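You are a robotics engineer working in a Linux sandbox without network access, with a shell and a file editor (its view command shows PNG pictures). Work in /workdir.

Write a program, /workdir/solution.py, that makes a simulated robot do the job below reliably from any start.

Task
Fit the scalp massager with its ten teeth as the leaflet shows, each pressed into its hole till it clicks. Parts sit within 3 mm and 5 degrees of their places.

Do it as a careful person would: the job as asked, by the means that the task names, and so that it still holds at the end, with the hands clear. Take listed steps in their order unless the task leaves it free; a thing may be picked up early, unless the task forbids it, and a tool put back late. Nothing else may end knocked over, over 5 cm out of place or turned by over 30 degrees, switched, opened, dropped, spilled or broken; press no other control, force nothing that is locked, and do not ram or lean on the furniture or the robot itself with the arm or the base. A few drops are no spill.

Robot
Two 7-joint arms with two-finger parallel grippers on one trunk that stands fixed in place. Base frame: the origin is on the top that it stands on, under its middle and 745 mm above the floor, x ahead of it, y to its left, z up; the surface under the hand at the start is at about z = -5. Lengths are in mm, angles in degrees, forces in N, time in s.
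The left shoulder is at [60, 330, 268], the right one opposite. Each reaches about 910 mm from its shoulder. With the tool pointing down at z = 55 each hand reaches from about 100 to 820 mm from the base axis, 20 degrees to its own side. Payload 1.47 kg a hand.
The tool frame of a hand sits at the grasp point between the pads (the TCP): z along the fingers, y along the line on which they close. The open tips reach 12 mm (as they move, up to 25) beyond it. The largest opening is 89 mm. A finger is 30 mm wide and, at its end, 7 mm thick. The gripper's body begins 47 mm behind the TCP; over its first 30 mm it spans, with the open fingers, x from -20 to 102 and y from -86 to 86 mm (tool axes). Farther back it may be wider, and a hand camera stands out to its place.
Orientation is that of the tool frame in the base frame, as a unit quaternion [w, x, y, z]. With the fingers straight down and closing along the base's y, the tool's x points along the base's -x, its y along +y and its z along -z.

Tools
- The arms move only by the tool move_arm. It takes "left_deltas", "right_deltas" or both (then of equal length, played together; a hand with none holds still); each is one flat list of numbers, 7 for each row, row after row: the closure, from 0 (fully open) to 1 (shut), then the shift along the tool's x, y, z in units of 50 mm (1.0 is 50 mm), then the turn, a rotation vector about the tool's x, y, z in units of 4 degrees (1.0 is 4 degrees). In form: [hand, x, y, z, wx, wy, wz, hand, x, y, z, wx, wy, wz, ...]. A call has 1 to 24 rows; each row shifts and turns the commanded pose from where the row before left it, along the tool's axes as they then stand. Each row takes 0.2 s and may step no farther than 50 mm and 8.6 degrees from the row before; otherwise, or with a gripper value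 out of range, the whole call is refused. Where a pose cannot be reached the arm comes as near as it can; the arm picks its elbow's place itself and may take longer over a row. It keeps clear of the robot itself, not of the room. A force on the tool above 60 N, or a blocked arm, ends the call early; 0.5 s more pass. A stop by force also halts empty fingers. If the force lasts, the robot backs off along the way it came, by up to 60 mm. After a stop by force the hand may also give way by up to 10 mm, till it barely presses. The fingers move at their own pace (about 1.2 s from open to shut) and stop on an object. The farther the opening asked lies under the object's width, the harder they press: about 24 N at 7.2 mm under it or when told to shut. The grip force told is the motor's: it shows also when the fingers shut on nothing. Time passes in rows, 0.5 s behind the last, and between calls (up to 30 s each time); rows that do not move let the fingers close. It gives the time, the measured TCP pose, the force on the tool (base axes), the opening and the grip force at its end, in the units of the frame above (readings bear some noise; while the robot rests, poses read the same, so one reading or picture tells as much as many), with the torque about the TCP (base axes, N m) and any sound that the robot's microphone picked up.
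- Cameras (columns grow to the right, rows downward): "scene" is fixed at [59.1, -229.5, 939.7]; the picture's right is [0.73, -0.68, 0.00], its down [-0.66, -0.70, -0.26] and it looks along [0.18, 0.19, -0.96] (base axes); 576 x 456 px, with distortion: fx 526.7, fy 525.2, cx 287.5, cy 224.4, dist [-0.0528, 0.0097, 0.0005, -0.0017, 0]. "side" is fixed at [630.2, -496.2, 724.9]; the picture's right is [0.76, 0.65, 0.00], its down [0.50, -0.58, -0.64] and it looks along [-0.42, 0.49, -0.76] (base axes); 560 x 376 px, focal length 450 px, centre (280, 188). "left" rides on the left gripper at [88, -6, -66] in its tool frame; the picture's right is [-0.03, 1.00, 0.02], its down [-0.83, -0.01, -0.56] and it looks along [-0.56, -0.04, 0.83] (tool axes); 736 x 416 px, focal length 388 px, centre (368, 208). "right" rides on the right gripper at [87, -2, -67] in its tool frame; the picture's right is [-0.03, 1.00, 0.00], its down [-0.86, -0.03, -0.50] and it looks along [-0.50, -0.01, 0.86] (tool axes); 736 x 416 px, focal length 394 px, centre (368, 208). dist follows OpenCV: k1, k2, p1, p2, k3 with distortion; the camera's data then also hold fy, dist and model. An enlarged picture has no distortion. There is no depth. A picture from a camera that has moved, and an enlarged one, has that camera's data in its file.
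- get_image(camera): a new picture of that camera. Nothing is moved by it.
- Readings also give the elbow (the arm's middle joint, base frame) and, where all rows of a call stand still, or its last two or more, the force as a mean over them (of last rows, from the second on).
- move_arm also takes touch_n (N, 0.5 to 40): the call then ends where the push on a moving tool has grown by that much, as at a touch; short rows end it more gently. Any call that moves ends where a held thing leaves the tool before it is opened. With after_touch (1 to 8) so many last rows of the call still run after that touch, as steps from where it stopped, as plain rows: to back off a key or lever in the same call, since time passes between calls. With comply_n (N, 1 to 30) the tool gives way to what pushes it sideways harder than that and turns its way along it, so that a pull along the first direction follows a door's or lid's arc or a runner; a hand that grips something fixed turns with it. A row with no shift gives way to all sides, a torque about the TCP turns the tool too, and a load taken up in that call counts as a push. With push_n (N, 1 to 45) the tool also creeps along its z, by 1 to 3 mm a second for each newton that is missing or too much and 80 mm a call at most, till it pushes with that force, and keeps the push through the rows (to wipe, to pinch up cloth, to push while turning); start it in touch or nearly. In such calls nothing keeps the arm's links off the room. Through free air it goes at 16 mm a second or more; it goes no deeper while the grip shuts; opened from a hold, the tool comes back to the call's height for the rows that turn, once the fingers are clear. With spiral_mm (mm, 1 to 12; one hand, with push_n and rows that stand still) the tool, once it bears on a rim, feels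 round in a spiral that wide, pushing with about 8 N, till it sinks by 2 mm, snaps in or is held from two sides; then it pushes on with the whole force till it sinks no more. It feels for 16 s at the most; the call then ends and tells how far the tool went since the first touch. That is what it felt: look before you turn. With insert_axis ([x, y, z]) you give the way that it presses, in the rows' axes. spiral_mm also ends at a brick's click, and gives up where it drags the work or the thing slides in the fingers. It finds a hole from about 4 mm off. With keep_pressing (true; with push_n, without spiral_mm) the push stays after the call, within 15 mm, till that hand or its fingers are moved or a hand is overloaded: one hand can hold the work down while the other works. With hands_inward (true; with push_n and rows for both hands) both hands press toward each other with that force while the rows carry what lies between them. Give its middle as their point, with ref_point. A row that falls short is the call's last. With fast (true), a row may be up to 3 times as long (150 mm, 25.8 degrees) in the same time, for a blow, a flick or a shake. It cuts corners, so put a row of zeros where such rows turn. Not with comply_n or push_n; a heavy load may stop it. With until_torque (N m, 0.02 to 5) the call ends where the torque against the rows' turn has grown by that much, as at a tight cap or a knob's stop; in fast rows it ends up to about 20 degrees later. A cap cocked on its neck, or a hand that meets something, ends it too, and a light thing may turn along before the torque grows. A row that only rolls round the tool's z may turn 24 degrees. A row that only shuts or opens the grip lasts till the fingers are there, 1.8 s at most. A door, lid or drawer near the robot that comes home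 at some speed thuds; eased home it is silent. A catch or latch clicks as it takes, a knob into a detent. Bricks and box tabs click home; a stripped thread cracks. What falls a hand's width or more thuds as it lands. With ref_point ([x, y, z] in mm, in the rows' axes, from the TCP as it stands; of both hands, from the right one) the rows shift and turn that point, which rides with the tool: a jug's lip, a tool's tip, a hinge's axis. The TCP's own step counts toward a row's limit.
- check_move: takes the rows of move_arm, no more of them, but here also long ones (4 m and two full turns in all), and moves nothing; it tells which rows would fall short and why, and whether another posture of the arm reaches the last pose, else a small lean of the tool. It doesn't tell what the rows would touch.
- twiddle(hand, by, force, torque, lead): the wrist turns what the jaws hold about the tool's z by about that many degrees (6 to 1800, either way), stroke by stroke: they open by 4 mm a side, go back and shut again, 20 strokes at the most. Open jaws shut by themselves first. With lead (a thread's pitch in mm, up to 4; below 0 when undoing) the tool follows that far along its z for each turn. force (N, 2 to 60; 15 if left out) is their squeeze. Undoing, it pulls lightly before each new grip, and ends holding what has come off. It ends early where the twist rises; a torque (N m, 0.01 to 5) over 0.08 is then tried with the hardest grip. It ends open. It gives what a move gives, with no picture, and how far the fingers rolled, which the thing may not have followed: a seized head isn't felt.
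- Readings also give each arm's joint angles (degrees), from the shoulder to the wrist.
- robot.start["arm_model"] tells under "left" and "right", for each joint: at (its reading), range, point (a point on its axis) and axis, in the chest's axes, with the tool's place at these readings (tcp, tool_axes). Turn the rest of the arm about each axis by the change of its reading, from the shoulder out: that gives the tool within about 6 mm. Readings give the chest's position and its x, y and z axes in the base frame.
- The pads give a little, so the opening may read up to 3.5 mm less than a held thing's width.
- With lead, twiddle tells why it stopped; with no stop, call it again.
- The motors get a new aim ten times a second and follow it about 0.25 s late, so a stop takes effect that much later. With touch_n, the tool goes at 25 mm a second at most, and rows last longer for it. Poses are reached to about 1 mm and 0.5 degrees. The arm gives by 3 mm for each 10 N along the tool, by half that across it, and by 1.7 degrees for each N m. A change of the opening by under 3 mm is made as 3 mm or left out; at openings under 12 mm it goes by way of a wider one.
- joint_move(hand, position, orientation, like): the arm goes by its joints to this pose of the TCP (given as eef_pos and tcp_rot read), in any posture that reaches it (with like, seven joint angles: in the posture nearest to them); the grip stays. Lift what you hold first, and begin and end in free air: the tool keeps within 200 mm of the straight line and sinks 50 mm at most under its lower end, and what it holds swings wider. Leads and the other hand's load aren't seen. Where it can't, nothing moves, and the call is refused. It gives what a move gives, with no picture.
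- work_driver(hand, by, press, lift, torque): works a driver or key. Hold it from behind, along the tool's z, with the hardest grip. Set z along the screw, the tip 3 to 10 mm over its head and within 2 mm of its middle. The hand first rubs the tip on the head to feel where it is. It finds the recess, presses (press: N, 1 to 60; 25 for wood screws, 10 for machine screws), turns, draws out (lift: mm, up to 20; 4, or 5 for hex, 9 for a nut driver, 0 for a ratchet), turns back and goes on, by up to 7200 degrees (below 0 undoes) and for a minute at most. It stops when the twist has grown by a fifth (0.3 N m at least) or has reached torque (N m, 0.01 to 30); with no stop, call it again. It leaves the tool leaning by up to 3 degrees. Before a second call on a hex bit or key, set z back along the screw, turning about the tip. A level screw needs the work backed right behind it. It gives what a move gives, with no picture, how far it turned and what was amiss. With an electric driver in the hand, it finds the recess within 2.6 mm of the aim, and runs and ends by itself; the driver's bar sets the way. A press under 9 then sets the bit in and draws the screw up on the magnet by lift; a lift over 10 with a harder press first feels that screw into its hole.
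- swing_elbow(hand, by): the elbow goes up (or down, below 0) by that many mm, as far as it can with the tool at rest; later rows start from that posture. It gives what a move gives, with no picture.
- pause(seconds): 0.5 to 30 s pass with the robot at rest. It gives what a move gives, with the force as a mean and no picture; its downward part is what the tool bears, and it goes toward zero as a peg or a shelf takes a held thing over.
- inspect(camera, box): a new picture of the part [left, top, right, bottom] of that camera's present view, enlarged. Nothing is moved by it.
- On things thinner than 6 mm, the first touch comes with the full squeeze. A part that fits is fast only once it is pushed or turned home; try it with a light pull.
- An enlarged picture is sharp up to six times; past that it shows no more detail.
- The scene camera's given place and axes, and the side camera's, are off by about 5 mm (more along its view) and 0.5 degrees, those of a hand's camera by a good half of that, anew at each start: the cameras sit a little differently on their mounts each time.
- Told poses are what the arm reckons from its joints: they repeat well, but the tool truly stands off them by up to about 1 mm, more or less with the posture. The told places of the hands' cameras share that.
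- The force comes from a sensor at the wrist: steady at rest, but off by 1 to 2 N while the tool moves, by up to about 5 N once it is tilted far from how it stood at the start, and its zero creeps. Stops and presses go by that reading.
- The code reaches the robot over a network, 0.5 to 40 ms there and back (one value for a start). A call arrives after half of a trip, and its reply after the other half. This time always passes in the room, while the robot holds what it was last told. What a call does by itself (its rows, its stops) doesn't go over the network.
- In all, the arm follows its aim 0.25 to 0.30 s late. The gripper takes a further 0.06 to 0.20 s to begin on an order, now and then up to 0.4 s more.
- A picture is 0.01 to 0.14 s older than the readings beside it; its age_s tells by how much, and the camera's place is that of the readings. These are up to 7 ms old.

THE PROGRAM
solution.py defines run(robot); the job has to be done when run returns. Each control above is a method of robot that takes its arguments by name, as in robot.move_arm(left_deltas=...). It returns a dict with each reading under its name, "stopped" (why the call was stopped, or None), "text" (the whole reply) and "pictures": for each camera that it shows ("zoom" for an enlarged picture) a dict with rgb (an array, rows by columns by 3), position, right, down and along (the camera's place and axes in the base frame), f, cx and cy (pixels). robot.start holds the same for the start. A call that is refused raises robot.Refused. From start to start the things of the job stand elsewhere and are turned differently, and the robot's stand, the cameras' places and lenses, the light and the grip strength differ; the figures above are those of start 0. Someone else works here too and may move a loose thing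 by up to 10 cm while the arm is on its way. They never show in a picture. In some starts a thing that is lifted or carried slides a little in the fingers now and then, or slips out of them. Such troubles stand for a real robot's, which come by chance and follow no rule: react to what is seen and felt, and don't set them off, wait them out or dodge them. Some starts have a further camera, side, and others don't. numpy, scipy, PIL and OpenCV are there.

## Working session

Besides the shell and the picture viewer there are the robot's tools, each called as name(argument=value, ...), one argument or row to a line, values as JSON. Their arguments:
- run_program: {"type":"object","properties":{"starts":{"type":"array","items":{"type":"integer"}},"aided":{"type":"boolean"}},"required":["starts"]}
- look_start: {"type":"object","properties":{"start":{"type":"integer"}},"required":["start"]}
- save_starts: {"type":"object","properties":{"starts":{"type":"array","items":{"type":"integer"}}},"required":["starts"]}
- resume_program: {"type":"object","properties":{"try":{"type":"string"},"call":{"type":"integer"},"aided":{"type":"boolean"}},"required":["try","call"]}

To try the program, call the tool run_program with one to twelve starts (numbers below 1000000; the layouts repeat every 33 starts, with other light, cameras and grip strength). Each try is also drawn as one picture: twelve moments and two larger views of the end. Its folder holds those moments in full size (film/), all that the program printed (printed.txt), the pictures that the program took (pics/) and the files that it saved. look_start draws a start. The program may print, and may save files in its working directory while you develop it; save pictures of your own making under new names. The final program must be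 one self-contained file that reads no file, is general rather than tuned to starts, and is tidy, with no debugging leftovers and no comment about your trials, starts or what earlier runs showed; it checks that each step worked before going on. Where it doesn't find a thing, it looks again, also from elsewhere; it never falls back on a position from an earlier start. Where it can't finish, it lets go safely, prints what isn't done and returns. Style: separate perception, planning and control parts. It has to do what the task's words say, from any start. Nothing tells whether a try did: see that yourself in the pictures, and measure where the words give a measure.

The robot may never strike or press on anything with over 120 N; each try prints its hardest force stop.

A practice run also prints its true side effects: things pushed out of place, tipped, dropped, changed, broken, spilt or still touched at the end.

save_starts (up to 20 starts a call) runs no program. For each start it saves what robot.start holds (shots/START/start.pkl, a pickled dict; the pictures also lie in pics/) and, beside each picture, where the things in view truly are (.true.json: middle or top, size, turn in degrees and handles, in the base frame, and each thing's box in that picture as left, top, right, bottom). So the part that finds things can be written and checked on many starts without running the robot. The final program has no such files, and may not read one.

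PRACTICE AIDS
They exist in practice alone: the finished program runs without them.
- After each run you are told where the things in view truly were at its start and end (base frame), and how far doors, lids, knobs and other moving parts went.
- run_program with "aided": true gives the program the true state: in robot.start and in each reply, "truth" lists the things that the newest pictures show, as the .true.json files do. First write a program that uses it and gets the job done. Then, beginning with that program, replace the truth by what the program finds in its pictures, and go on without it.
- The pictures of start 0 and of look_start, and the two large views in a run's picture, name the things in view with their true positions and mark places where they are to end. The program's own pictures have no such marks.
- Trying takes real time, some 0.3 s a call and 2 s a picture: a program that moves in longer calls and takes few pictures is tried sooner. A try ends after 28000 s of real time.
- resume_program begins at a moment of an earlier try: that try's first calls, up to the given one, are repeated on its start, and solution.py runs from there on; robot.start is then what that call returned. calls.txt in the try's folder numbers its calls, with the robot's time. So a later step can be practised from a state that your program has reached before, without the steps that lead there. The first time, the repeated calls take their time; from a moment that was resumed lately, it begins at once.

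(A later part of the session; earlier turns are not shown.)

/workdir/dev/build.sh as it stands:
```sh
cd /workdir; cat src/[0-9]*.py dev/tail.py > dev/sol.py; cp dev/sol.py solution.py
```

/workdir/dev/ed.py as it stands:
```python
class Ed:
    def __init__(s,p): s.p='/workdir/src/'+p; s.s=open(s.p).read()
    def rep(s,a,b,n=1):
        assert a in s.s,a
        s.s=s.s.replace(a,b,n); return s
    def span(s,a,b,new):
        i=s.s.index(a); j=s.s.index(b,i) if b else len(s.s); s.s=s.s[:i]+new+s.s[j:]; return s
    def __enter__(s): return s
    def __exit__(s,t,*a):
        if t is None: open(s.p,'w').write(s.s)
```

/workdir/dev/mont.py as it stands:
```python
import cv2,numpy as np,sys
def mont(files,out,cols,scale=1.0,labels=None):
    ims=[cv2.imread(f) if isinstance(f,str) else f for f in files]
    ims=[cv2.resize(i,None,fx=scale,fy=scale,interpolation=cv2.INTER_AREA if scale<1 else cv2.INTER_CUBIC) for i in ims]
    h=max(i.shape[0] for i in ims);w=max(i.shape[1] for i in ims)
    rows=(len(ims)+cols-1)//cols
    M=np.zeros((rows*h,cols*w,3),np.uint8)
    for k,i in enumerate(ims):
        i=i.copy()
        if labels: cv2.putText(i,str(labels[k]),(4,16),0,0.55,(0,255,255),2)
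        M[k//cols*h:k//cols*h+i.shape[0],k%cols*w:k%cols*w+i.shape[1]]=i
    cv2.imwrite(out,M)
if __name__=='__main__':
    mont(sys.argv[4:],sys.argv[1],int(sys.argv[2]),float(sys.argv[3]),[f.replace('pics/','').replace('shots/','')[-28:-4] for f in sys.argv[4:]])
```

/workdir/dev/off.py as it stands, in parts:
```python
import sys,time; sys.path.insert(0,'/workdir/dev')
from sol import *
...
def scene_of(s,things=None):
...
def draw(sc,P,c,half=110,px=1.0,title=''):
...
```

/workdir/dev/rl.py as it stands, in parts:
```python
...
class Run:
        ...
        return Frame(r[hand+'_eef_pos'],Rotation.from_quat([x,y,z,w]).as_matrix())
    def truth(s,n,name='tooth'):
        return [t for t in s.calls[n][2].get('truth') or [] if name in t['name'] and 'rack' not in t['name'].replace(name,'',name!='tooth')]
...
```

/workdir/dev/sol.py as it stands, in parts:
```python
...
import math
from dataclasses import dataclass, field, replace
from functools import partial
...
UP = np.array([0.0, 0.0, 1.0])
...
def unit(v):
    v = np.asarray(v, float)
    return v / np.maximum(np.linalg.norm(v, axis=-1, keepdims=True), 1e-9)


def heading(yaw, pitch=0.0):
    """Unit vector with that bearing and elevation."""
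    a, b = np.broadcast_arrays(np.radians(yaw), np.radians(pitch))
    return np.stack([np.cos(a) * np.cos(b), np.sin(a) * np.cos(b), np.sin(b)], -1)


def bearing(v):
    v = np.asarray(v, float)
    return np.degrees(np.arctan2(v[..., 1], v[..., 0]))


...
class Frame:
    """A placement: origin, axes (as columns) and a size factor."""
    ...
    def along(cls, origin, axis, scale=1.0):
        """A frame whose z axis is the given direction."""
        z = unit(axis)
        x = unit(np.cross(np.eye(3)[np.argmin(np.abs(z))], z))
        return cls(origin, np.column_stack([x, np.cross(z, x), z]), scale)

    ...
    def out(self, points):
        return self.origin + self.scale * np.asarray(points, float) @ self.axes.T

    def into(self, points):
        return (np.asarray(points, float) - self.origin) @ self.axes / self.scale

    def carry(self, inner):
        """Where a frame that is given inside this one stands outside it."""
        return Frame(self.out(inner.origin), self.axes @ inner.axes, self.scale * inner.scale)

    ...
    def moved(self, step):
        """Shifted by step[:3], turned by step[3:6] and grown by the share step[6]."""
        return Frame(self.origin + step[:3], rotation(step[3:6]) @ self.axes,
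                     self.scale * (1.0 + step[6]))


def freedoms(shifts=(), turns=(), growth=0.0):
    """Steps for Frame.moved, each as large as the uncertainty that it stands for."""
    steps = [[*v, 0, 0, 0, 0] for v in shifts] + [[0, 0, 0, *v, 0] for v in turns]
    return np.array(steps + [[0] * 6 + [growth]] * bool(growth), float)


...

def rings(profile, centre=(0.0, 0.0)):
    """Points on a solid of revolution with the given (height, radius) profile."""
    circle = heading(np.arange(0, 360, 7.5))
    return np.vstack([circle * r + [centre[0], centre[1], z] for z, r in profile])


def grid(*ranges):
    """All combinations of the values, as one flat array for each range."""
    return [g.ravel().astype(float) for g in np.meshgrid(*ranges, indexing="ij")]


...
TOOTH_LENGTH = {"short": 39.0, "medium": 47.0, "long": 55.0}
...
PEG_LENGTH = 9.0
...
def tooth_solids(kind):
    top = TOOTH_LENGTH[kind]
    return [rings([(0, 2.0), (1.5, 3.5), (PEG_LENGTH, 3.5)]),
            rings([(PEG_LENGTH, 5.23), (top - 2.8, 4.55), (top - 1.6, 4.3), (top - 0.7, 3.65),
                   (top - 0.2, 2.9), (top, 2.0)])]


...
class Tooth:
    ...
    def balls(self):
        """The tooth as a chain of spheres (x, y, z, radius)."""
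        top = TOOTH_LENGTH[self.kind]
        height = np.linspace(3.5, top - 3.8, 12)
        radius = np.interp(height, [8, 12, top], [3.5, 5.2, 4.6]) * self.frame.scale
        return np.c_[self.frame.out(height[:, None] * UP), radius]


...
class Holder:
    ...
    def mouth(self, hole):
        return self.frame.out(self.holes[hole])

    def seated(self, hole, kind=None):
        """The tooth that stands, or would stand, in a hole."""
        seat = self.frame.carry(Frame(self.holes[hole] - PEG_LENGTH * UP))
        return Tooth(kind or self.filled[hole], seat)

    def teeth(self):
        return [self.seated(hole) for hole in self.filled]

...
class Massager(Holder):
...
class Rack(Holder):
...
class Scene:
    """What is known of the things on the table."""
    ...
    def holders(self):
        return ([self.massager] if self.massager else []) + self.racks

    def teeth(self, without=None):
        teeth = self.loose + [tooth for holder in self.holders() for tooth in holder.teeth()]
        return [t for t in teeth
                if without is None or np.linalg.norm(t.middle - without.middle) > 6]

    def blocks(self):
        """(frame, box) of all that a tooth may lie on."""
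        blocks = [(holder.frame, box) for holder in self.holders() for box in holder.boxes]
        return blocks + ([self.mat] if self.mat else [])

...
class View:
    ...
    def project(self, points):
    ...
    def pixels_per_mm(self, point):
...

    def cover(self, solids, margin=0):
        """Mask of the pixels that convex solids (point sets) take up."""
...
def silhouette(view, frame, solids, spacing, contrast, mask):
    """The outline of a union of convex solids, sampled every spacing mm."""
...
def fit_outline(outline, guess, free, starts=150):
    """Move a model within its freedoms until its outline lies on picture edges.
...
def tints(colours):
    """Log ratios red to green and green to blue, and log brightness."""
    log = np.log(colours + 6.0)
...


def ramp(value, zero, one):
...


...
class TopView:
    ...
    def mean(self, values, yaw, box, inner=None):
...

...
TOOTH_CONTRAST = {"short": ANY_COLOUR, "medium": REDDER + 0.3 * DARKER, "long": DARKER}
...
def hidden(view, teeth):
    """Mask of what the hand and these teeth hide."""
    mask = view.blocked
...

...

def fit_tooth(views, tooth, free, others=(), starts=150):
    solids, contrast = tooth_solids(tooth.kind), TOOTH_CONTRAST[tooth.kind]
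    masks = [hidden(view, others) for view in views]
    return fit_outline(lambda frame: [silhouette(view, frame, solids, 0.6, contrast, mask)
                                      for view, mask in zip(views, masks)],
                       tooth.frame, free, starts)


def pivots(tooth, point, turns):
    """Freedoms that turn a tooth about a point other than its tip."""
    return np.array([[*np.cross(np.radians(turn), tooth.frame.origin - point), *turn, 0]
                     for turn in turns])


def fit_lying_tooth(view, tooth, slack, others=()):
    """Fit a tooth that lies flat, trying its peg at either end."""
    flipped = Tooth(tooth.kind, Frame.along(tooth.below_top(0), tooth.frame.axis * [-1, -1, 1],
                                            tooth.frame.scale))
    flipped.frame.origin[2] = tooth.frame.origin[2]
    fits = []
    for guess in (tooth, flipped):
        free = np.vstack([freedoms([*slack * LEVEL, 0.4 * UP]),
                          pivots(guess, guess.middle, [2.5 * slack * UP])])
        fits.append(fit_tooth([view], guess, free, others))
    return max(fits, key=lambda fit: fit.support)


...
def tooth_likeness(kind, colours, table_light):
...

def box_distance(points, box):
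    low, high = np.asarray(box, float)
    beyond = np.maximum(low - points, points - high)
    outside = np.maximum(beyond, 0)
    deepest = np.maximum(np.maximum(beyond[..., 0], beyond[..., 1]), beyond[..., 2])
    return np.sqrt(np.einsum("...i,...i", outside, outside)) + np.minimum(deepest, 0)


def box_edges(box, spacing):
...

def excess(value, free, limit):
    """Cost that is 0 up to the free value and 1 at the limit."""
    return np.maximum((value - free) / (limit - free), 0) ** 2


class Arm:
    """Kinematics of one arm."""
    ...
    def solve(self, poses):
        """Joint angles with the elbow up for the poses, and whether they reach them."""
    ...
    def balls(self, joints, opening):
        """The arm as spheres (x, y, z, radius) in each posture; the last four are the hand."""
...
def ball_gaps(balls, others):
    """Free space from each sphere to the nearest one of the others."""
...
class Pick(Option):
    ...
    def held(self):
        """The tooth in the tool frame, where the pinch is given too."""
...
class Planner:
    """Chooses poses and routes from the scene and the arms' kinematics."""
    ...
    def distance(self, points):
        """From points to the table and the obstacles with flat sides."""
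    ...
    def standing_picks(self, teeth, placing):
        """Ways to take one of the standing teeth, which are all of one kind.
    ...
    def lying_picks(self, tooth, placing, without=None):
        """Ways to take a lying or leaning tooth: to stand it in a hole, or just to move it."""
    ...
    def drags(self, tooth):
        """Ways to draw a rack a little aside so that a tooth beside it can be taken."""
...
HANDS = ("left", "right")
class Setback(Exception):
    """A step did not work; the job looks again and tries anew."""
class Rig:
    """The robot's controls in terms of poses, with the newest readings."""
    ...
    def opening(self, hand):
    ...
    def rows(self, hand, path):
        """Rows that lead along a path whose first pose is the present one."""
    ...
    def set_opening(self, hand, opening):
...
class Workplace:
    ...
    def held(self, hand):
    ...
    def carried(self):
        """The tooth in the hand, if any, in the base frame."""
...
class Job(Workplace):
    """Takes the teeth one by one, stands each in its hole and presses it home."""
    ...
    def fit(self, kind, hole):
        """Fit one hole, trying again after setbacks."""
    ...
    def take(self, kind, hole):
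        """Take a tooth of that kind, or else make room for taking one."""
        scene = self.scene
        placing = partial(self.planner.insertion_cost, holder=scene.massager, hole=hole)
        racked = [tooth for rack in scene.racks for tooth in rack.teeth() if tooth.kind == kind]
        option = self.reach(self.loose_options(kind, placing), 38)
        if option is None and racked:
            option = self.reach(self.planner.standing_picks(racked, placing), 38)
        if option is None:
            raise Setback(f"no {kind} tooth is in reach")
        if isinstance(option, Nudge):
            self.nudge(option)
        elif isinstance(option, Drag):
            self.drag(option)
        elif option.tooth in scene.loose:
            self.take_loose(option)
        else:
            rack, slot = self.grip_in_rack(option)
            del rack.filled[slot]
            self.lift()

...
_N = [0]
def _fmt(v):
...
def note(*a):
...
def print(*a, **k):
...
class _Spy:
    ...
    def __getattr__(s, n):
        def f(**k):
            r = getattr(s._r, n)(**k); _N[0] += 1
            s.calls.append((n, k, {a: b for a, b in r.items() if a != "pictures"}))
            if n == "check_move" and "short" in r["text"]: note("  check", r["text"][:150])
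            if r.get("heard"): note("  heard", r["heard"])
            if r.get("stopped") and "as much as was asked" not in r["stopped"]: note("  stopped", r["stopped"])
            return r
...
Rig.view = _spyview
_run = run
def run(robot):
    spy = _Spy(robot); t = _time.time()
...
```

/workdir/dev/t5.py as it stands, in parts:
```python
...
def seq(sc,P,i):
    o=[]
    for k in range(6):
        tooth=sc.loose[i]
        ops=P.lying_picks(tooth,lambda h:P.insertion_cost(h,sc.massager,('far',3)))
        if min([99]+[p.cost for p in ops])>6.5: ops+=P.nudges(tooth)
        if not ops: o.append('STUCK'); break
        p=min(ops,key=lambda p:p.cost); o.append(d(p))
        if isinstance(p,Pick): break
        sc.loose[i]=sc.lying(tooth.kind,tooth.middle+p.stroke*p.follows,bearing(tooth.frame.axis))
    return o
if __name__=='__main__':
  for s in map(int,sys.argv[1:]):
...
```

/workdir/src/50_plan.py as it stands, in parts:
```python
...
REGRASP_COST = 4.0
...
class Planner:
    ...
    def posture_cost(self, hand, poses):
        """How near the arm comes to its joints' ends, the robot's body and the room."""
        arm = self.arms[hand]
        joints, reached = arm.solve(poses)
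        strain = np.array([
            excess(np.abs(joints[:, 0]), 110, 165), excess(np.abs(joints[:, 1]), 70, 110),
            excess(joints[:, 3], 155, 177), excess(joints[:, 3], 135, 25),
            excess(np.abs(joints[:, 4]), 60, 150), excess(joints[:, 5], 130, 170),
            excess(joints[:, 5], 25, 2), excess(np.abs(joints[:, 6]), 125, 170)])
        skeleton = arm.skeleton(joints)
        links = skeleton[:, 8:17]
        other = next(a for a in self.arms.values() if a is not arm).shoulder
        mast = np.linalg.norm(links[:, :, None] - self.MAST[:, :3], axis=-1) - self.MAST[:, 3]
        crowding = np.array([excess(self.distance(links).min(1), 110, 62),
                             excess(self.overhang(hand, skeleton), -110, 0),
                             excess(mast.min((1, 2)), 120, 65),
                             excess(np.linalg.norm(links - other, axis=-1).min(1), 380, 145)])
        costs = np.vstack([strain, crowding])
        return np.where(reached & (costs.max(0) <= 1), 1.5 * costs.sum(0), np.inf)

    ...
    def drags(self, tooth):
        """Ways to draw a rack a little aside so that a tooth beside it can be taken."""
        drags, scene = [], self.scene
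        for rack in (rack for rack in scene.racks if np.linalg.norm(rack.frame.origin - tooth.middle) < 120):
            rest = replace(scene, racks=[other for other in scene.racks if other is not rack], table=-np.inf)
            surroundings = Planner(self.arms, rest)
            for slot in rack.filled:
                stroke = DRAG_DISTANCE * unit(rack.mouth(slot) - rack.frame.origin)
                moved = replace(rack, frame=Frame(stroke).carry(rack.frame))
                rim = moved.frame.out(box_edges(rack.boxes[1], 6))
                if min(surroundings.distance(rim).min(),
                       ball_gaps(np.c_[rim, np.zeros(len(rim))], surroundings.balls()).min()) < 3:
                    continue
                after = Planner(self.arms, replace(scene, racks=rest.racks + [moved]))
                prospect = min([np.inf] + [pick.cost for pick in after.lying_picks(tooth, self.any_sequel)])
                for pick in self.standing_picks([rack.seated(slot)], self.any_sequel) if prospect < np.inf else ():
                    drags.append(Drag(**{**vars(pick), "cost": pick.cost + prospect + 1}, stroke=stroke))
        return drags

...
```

```bash
cd /workdir; cat > src/45_stray.py <<'E'
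# ======================================================================
# Perception: a dropped tooth, which may stand, lean or sit in a hole
# ======================================================================

# Directions, in tints, in which each kind of tooth differs from the wood of a holder.
UNLIKE_WOOD = {"short": (-1.5, -1.5, 1.0), "medium": (1.0, -0.5, 0.0), "long": (0.0, 0.0, -0.35)}


def stray_likeness(view, scene, centre, kind):
    """For each pixel, how much it looks like a tooth of that kind which is not yet known."""
    size = view.pixels_per_mm(centre)
    colours = cv2.GaussianBlur(view.rgb, (0, 0), 0.6 * size) / view.white
    tint = np.stack(tints(colours), -1)
    background = cv2.medianBlur(np.uint8(40 * tint[..., 2]), 2 * int(22 * size) + 1) / 40
    likeness = tooth_likeness(kind, colours, background)
    for holder in scene.holders():
        wood = view.cover([holder.frame.out(solid) for solid in holder.body], 1) > 0
        if wood.any():
            likeness[wood] *= ramp((tint[wood] - np.median(tint[wood], 0)) @ UNLIKE_WOOD[kind], 0.08, 0.22)
    likeness[hidden(view, scene.teeth()) > 0] = 0.25
    return cv2.GaussianBlur(likeness, (0, 0), 1.5 * size)


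def likeness_at(view, likeness, points):
    return cv2.remap(likeness, view.project(points).astype(np.float32), None, cv2.INTER_LINEAR,
                     borderValue=0.25)


def rod_scores(maps, rods, length):
    """How well teeth, given as rows (middle, axis), match the likeness in all views."""
    middles, axes = rods[:, None, :3], unit(rods[:, None, 3:])
    inside = middles + np.linspace(PEG_LENGTH + 1 - length / 2, length / 2 - 3, 8)[:, None] * axes
    ends = middles + np.array([[-1], [1]]) * (length / 2 + 4) * axes
    total = 0.0
    for view, likeness in maps:
        side = 8.5 * unit(np.cross(axes, middles - view.camera.origin))
        total += sum(weight * likeness_at(view, likeness, points).mean(1) for weight, points in (
            (1.0, inside), (-0.4, inside + side), (-0.4, inside - side), (-0.3, ends)))
    return total / len(maps)


def spot_stray_teeth(maps, scene, centre, kind):
    """Rough guesses at a tooth: in any empty hole, or wherever the views agree on a rod."""
    length, random = TOOTH_LENGTH[kind] * scene.scale, np.random.default_rng(0)
    seats = [holder.seated(hole, kind) for holder in scene.holders()
             for hole in holder.holes if hole not in holder.filled]
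    found = [np.r_[seat.middle, seat.frame.axis] for seat in seats]
    span = np.arange(-120, 121, 3)
    space = np.stack(grid(span + centre[0], span + centre[1], scene.table + np.arange(5, 66, 3)), -1)
    evidence = sum(likeness_at(view, likeness - cv2.GaussianBlur(likeness, (0, 0), 8 * view.pixels_per_mm(centre)),
                               space.reshape(len(span), -1, 3)).ravel() for view, likeness in maps)
    for _ in range(3):
        seeds = space[np.argsort(-evidence)[:300]]
        axes = unit(random.normal(size=(80 * len(seeds), 3)))
        rods = np.c_[np.repeat(seeds, 80, 0) + axes * random.uniform(-0.4, 0.4, (len(axes), 1)) * length, axes]
        for spread in (1.0, 0.6, 0.3, 0.0):
            best = rods[np.argsort(-rod_scores(maps, rods, length))[:20]]
            rods = (best + spread * random.normal(size=(100, 1, 6)) * [3, 3, 3, 0.15, 0.15, 0.15]).reshape(-1, 6)
        middle, axis = rods[0, :3], unit(rods[0, 3:])
        found += [np.r_[middle, axis], np.r_[middle, -axis]]
        evidence[np.linalg.norm(space - middle, axis=1) < length / 2] = 0
    return [Tooth(kind, Frame.along(rod[:3] - rod[3:] * length / 2, rod[3:], scene.scale))
            for rod, score in zip(found, rod_scores(maps, np.array(found), length)) if score > 0.25]


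def fit_stray_tooth(view, scene, tooth, slack):
    """Fit a tooth across the line of sight, less what is inside or behind the holders."""
    centres = tooth.balls()[:, :3]
    back = unit(view.camera.origin - tooth.middle)
    rays = centres[:, None] + np.arange(0, 45, 3)[:, None] * back
    behind = np.any([box_distance(frame.into(rays), box).min(1) < 0 for frame, box in scene.blocks()], 0)
    mask = view.cover([centre + rings([(-4, 4), (0, 6), (4, 4)]) for centre in centres[behind]])
    side = unit(np.cross(tooth.frame.axis, back))
    free = np.vstack([freedoms([slack * side, 1.5 * slack * np.cross(side, back)]),
                      pivots(tooth, tooth.middle, [2 * slack * np.cross(side, tooth.frame.axis), 1.5 * slack * side])])
    return fit_tooth(view, tooth, free, hidden(view, scene.teeth()) | mask)


def triangulate(views, points, weights):
    """The place nearest to the rays from the cameras through the points."""
    rays = [unit(point - view.camera.origin) for view, point in zip(views, points)]
    across = [weight * (1.002 * np.eye(3) - np.outer(ray, ray)) for ray, weight in zip(rays, weights)]
    return np.linalg.solve(sum(across), sum(a @ point for a, point in zip(across, points)))


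def locate_stray_tooth(views, scene, centre, kind):
    """The unknown tooth of that kind whose outline shows best in all views, or None."""
    maps = [(view, stray_likeness(view, scene, centre, kind)) for view in views]
    best, best_support = None, 0.5
    for tooth in spot_stray_teeth(maps, scene, centre, kind):
        for slack in (2.5, 1.0, 0.5):
            fits = [fit_stray_tooth(view, scene, tooth, slack) for view in views]
            weights = [fit.support ** 4 * fit.count + 1e-3 for fit in fits]
            tip, top = (triangulate(views, [fit.frame.out(height * UP) for fit in fits], weights)
                        for height in (0, TOOTH_LENGTH[kind]))
            axis = unit(top - tip)
            tooth = Tooth(kind, Frame.along((tip + top - axis * tooth.length) / 2, axis, scene.scale))
        support = (sum(fit.support * fit.count for fit in fits) / (sum(fit.count for fit in fits) + 20)
                   - abs(np.linalg.norm(top - tip) - tooth.length) / 20)
        note("   guess", tooth.middle, bearing(axis), axis[2], support, [fit.support for fit in fits], [fit.count for fit in fits], rod_scores(maps, np.r_[tooth.middle, axis][None], tooth.length))
        if support > best_support and rod_scores(maps, np.r_[tooth.middle, axis][None], tooth.length) > 0.25:
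            best, best_support = tooth, support
    return best


E
cat > /tmp/e.py <<'E'
import sys; sys.path.insert(0,'/workdir/dev')
from ed import Ed
with Ed('00_head.py') as e:
    e.rep("from dataclasses","from contextlib import suppress\nfrom dataclasses")
with Ed('40_measure.py') as e:
    e.span("def fit_tooth(","def pivots",'''def fit_tooth(view, tooth, free, mask):
    solids, contrast = tooth_solids(tooth.kind), TOOTH_CONTRAST[tooth.kind]
    return fit_outline(lambda frame: [silhouette(view, frame, solids, 0.6, contrast, mask)], tooth.frame, free)


''')
    e.rep("fit_tooth([view], guess, free, others)","fit_tooth(view, guess, free, hidden(view, others))")
with Ed('50_plan.py') as e:
    i=e.s.index("def box_distance"); j=e.s.index("def excess"); part=e.s[i:j]; e.s=e.s[:i]+e.s[j:]
with Ed('05_geometry.py') as e:
    e.rep("def rings(",part+"def rings(")
E
python3 /tmp/e.py; python3 - <<'E'
p='/workdir/dev/tail.py'; s=open(p).read()
s=s.replace('''            r = getattr(s._r, n)(**k); _N[0] += 1
''','''            if _N[0] > 2200 or _time.time() - _T0 > 3000: raise SystemExit("DEV limit")
            r = getattr(s._r, n)(**k); _N[0] += 1
''')
s=s.replace("_run = run\n",'''_T0 = _time.time()
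def dump(scene):
    F = lambda f: f and (f.origin, f.axes, f.scale)
    _pickle.dump(dict(table=scene.table, scale=scene.scale, work=F(scene.work), leaflet=F(scene.leaflet), mat=scene.mat and (F(scene.mat[0]), scene.mat[1]), holders=[(F(h.frame), h.filled) for h in scene.holders()], loose=[(t.kind, F(t.frame)) for t in scene.loose]), open("scene%d.pkl" % _N[0], "wb"))
    return ""
_DROPS = DROPS_HERE
if _DROPS:
    _init, _play, _J, _left = Job.__init__, Rig.play, [], [_DROPS]
    def _init2(self, robot): _init(self, robot); _J.append(self); _J.append(np.random.default_rng(int(_time.time() * 1000) % 2**31))
    def _play2(self, hand, rows, **o):
        job, rng = _J
        if job.held(hand) and _left[0] and self.closure[hand] > 0.99 and self.opening(hand) > 5 and len(job.clicked) >= (_DROPS - _left[0]) * 10 / _DROPS and rng.random() < (0.45 if len(rows) > 8 and not o else 0.2):
            k = int(rng.integers(0, len(rows))); _left[0] -= 1
            stop = _play(self, hand, rows[:k + 1], **o)
            note("DROP", job.carried()[0].kind, job.carried()[0].middle)
            self.set_opening(hand, self.opening(hand) + 5); self.set_opening(hand, 0)
            return "the held thing left the tool"
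        return _play(self, hand, rows, **o)
    Job.__init__, Rig.play = _init2, _play2
_run = run
''')
open(p,'w').write(s)
open('/workdir/dev/build.sh','w').write('cd /workdir; cat src/[0-9]*.py dev/tail.py | sed "s/DROPS_HERE/${1:-0}/" > dev/sol.py; cp dev/sol.py solution.py\n')
p='/workdir/dev/rl.py'; s=open(p).read()
s=s.replace("    def truth(s,n","""    def scene(s,n):
        d=pickle.load(open(s.d+'/scene%d.pkl'%n,'rb')); F=lambda f:f and Frame(*f); H=d['holders']
        sc=Scene(d['table'],d['scale'],F(d['work']),Massager(F(H[0][0]),H[0][1]),d['mat'] and (F(d['mat'][0]),d['mat'][1]),F(d['leaflet']),[Rack(F(f),x) for f,x in H[1:]],[Tooth(k,F(f)) for k,f in d['loose']])
        st=s.calls[0][2]
        return sc,Planner({h:Arm(h,st['arm_model'][h],np.array(st['chest position'])) for h in HANDS},sc)
    def truth(s,n""")
open(p,'w').write(s)
import sys; sys.path.insert(0,'/workdir/dev')
from ed import Ed
with Ed('70_job.py') as e:
    e.rep('''            raise Setback(f"no {kind} tooth is in reach")''','''            note("stuck", dump(scene))
            raise Setback(f"no {kind} tooth is in reach")''')
E
sh dev/build.sh 5; cd dev; python3 -m pyflakes sol.py | head; python3 - <<'E'
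from rl import *
sol.note=lambda *a:print(*[sol._fmt(x) for x in a])
r=Run('17_4'); sc,P,st=scene_of(4); sc.loose=[]
sc.racks[0].filled={h:k for h,k in sc.racks[0].filled.items() if np.linalg.norm(sc.racks[0].mouth(h)[:2]-[206,348])<8}
t=time.time(); print(locate_stray_tooth([r.view(481),r.view(500)],sc,np.array([232,310,10.]),'long').middle,time.time()-t)
sc,P,st=scene_of(83); sc.loose=sc.loose[1:]; t=time.time()
D=P.drags(sc.loose[0]); d=min(D,key=lambda d:d.cost); print(len(D),d.cost,d.hand,d.pose,d.stroke,time.time()-t)
tt=Tooth('long',Frame.along([300,100,sc.table+4],heading(40,30))); sc.loose=[tt]; t=time.time()
pk=P.lying_picks(tt,partial(P.insertion_cost,holder=sc.massager,hole=('far',1))); p=min(pk,key=lambda p:p.cost); print(len(pk),p.cost,p.pose,p.upright,p.held.frame.axis,time.time()-t)
E
```

```text
   guess [251.5 351.5 27.4] 173.6 0.999 0.051 [0.081 0.121] [12 14] [0.252]
   guess [233.2 309.9 28.2] -26.0 1 0.557 [0.965 0.993] [19 8] [0.441]
   guess [232.7 311.8 27.2] -71.9 0.996 0.587 [0.881 0.98] [24 13] [0.493]
   guess [233.1 310.7 23.9] 106.0 -0.992 0.395 [0.8 0.641] [17 6] [0.473]
   guess [221.6 200.5 -1.6] -90.7 -0.735 -0 [0 0] [0 3] [0.715]
   guess [222.6 200.4 -1.6] 86.8 0.736 0.151 [0 0.553] [4 9] [0.636]
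   guess [232.5 311.5 27.2] -64.1 0.997 0.561 [0.865 0.982] [22 12] [0.497]
   guess [233.0 310.6 24.4] 110.6 -0.993 0.374 [0.788 0.583] [16 6] [0.485]
[232.7 311.8  27.2] 0.7773799896240234
python3.13: No module named pyflakes
Traceback (most recent call last):
  File "<stdin>", line 7, in <module>
ValueError: min() iterable argument is empty
```

```bash
cd /workdir/dev; python3 - <<'E'
from rl import *
for s in (83,17):
  sc,P,st=scene_of(s); sc.loose=sc.loose[1:]; t=time.time()
  rack=sc.racks[0]; rest=replace(sc,racks=sc.racks[1:],table=-np.inf); S=Planner(P.arms,rest)
  for slot in rack.filled:
    stroke=32*unit(rack.mouth(slot)-rack.frame.origin); moved=replace(rack,frame=Frame(stroke).carry(rack.frame)); rim=moved.frame.out(box_edges(rack.boxes[1],6))
    after=Planner(P.arms,replace(sc,racks=rest.racks+[moved]))
    print(slot,rack.mouth(slot),stroke,S.distance(rim).min(),ball_gaps(np.c_[rim,0*rim[:,0]],S.balls()).min(),min([99]+[p.cost for p in after.lying_picks(sc.loose[0],P.any_sequel)]),len(P.standing_picks([rack.seated(slot)],P.any_sequel)))
cv2.imwrite('m.png',draw(sc,P,rack.frame.origin,160,1.2))
E
```

```text
0 [173.8 322.   12.7] [-26.2  18.3   0. ] -4.7406189555125735 -1.2040383919752085 99 229
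3 [188.2 279.   12.7] [-28.4 -14.7   0. ] -4.7406189555125735 -1.9991054224830065 99 609
1 [219.3 312.   12.7] [ 6.9 31.3  0. ] 25.9397376481281 6.123202052691184 99 737
4 [233.8 269.   12.7] [ 19.6 -25.3   0. ] 23.692086074462548 30.98361772075037 99 992
2 [264.9 302.   12.7] [31.5  5.7  0. ] 25.268647716833488 35.58118604033931 99 1008
0 [173.8 322.   12.7] [-26.2  18.3   0. ] -4.7406189555125735 -2.9784925311449966 99 231
3 [188.2 279.   12.7] [-28.4 -14.7   0. ] -4.7406189555125735 2.7876402397048987 10.783463026577593 612
1 [219.3 312.   12.7] [ 6.9 31.3  0. ] 26.13973764812809 2.554284944985789 99 739
4 [233.8 269.   12.7] [ 19.6 -25.3   0. ] 23.692086074462548 31.121241153117527 10.783463026577593 992
2 [264.9 302.   12.7] [31.5  5.7  0. ] 25.268647716833488 32.140791242061134 10.783463026577593 1008
```

View /workdir/dev/m.png

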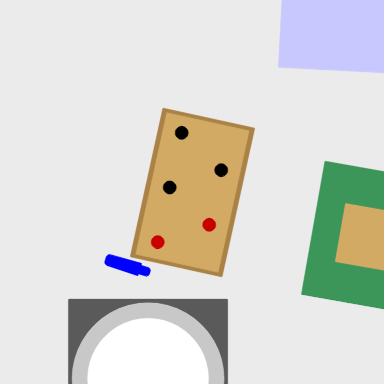

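```bash
cd /workdir; cat > /tmp/e.py <<'E'
import sys; sys.path.insert(0,'/workdir/dev')
from ed import Ed
with Ed('50_plan.py') as e:
    e.rep("125, 170)","128, 174)")
    e.span('''                prospect = min([np.inf] + [pick.cost for pick in after''','''                    drags.append''','''                room = ball_gaps(tooth.balls(), np.c_[rim, np.zeros(len(rim))]).min()
                prospect = min([3 * REGRASP_COST] + [pick.cost for pick in after.lying_picks(tooth, self.any_sequel)])
                for pick in self.standing_picks([rack.seated(slot)], self.any_sequel) if room > 15 else ():
''')
    e.rep("pick.cost + prospect + 1}","pick.cost + prospect + 3 - room / 10}")
E
python3 /tmp/e.py; sh dev/build.sh 5; cd dev; python3 - <<'E'
s=open('t5.py').read()
s=s.replace("        if not ops:","        if min([99]+[p.cost for p in ops])>10 and 'DRAG' not in str(o): ops+=P.drags(tooth)\n        if not ops:")
s=s.replace("        if isinstance(p,Pick): break","        if isinstance(p,Drag): o[-1]+=' DRAG%s'%p.stroke[:2]; sc.racks[0].frame=Frame(p.stroke).carry(sc.racks[0].frame); continue\n        if isinstance(p,Pick): break")
s=s.replace("    o=[]\n","    o=[]; f=sc.racks[0].frame\n").replace("    return o\n","    sc.racks[0].frame=f\n    return o\n")
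open('t5.py','w').write(s)
E
export OMP_NUM_THREADS=1 OPENBLAS_NUM_THREADS=1; (timeout 560 python3 t5.py 17 50 51 49 > /tmp/a.txt 2>&1 &  timeout 560 python3 t5.py 83 116 43 76 109 > /tmp/b.txt 2>&1; wait); cat /tmp/a.txt /tmp/b.txt; python3 - <<'E'
from rl import *
sc,P,st=scene_of(83)
tt=Tooth('long',Frame.along([300,100,sc.table+4],heading(40,30))); sc.loose=[tt]; t=time.time()
pk=P.lying_picks(tt,partial(P.insertion_cost,holder=sc.massager,hole=('far',1))); p=min(pk,key=lambda p:p.cost); print(len(pk),p.cost,p.pose,p.upright,p.held.frame.axis,time.time()-t)
E
```

```text
17 [154. 347.] ['l9.6 mv24', 'r12.0 UP24 DRAG[ 19.6 -25.3] > l8.2 mv24'] 18s
51 [236. 411.] ['l9.5 roll15 > l7.1 mv51', 'l9.7 roll11 > l7.1 mv51'] 45s
51 [192. 303.] ['l9.4 UP24 DRAG[ 3.8 31.8] > l6.0 mv24', 'l9.3 UP24 DRAG[ 3.8 31.8] > l5.8 mv24'] 12s
83 [150. 342.] ['r13.4 UP24 DRAG[ 19.6 -25.3] > l9.7 mv24', 'r12.3 UP24 DRAG[ 19.6 -25.3] > l8.7 mv24'] 28s
116 [153. 341.] ['r13.2 UP24 DRAG[ 19.6 -25.3] > l9.1 mv24', 'r12.8 UP24 DRAG[ 19.6 -25.3] > l8.9 mv24'] 28s
43 [ 90. 209.] ['l12.2 roll6 > l11.4 roll11 > r7.5 mv24', 'l12.7 shove58 > r5.1 UP24'] 23s
76 [ 90. 208.] ['l12.2 roll6 > l11.3 roll11 > r7.5 mv24', 'l12.6 shove56 > r5.1 UP24'] 22s
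109 [ 90. 209.] ['l12.2 roll6 > l11.4 roll11 > r7.5 mv24', 'l12.7 shove58 > r5.1 UP24'] 22sTraceback (most recent call last):
  File "<stdin>", line 4, in <module>
ValueError: min() iterable argument is empty
```

```bash
cd /workdir && wc -l src/*.py && cat dev/build.sh && cat dev/tail.py
```

```text
    30 src/00_head.py
   117 src/05_geometry.py
   196 src/10_models.py
   190 src/20_view.py
   162 src/30_find.py
   199 src/40_measure.py
   105 src/45_stray.py
   643 src/50_plan.py
   180 src/60_rig.py
   758 src/70_job.py
  2580 total
cd /workdir; cat src/[0-9]*.py dev/tail.py | sed "s/DROPS_HERE/${1:-0}/" > dev/sol.py; cp dev/sol.py solution.py


# DEV
import time as _time, pickle as _pickle, traceback as _tb
_LOG = open("log.txt", "w") if __name__ != "sol" else None
_N = [0]
def _fmt(v):
    if isinstance(v, np.ndarray) and v.ndim == 0: v = float(v)
    if isinstance(v, (np.ndarray, list, tuple)): return "[" + " ".join(_fmt(x) for x in v) + "]"
    if isinstance(v, (float, np.floating)): return "%.1f" % v if abs(v) > 1.2 else "%.3g" % round(v, 3)
    return str(v)
def note(*a):
    print("#%d" % _N[0], *[_fmt(x) for x in a], file=_LOG, flush=True)
_print = print
def print(*a, **k):
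    if "file" not in k and _LOG: _print("#%d !!" % _N[0], *a, file=_LOG, flush=True)
    if "file" in k: _print(*a, **k)
    elif len(_SAID) < 4 and a not in _SAID: _SAID.append(a); _print(str(a[0])[:140])
_SAID = []
class _Spy:
    def __init__(s, r): s._r = r; s.start = r.start; s.Refused = r.Refused; s.calls = [("start", {}, {k: v for k, v in r.start.items() if k != "pictures"})]
    def __getattr__(s, n):
        def f(**k):
            if _N[0] > 2200 or _time.time() - _T0 > 3000: raise SystemExit("DEV limit")
            r = getattr(s._r, n)(**k); _N[0] += 1
            s.calls.append((n, k, {a: b for a, b in r.items() if a != "pictures"}))
            if n == "check_move" and "short" in r["text"]: note("  check", r["text"][:150])
            if r.get("heard"): note("  heard", r["heard"])
            if r.get("stopped") and "as much as was asked" not in r["stopped"]: note("  stopped", r["stopped"])
            return r
        return f
_view = Rig.view
_VIEWS = {}
def _spyview(self, camera, picture, whole):
    v = _view(self, camera, picture, whole)
    if _LOG:
        _VIEWS[_N[0], camera] = _pickle.dumps(dict(pic={k: x for k, x in picture.items() if k != "rgb"}, origin=v.camera.origin, white=v.white, tool=v.tool and (v.tool.origin, v.tool.axes), opening=camera in HANDS and self.opening(camera)))
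        cv2.imwrite("v%03d_%s.png" % (_N[0], camera), picture["rgb"][..., ::-1])
    return v
Rig.view = _spyview
_T0 = _time.time()
def dump(scene):
    F = lambda f: f and (f.origin, f.axes, f.scale)
    _pickle.dump(dict(table=scene.table, scale=scene.scale, work=F(scene.work), leaflet=F(scene.leaflet), mat=scene.mat and (F(scene.mat[0]), scene.mat[1]), holders=[(F(h.frame), h.filled) for h in scene.holders()], loose=[(t.kind, F(t.frame)) for t in scene.loose]), open("scene%d.pkl" % _N[0], "wb"))
    return ""
_DROPS = DROPS_HERE
if _DROPS:
    _init, _play, _J, _left = Job.__init__, Rig.play, [], [_DROPS]
    def _init2(self, robot): _init(self, robot); _J.append(self); _J.append(np.random.default_rng(int(_time.time() * 1000) % 2**31))
    def _play2(self, hand, rows, **o):
        job, rng = _J
        if job.held(hand) and _left[0] and self.closure[hand] > 0.99 and self.opening(hand) > 5 and len(job.clicked) >= (_DROPS - _left[0]) * 10 / _DROPS and rng.random() < (0.45 if len(rows) > 8 and not o else 0.2):
            k = int(rng.integers(0, len(rows))); _left[0] -= 1
            stop = _play(self, hand, rows[:k + 1], **o)
            note("DROP", job.carried()[0].kind, job.carried()[0].middle)
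            self.set_opening(hand, self.opening(hand) + 5); self.set_opening(hand, 0)
            return "the held thing left the tool"
        return _play(self, hand, rows, **o)
    Job.__init__, Rig.play = _init2, _play2
_run = run
def run(robot):
    spy = _Spy(robot); t = _time.time()
    try: _run(spy)
    except (Exception, SystemExit) as e: note(_tb.format_exc()); _print('CRASH', repr(e)[:200])
    finally:
        note("real", _time.time() - t, "cpu", _time.process_time())
        _pickle.dump((spy.calls, _VIEWS), open("calls.pkl", "wb"))
```

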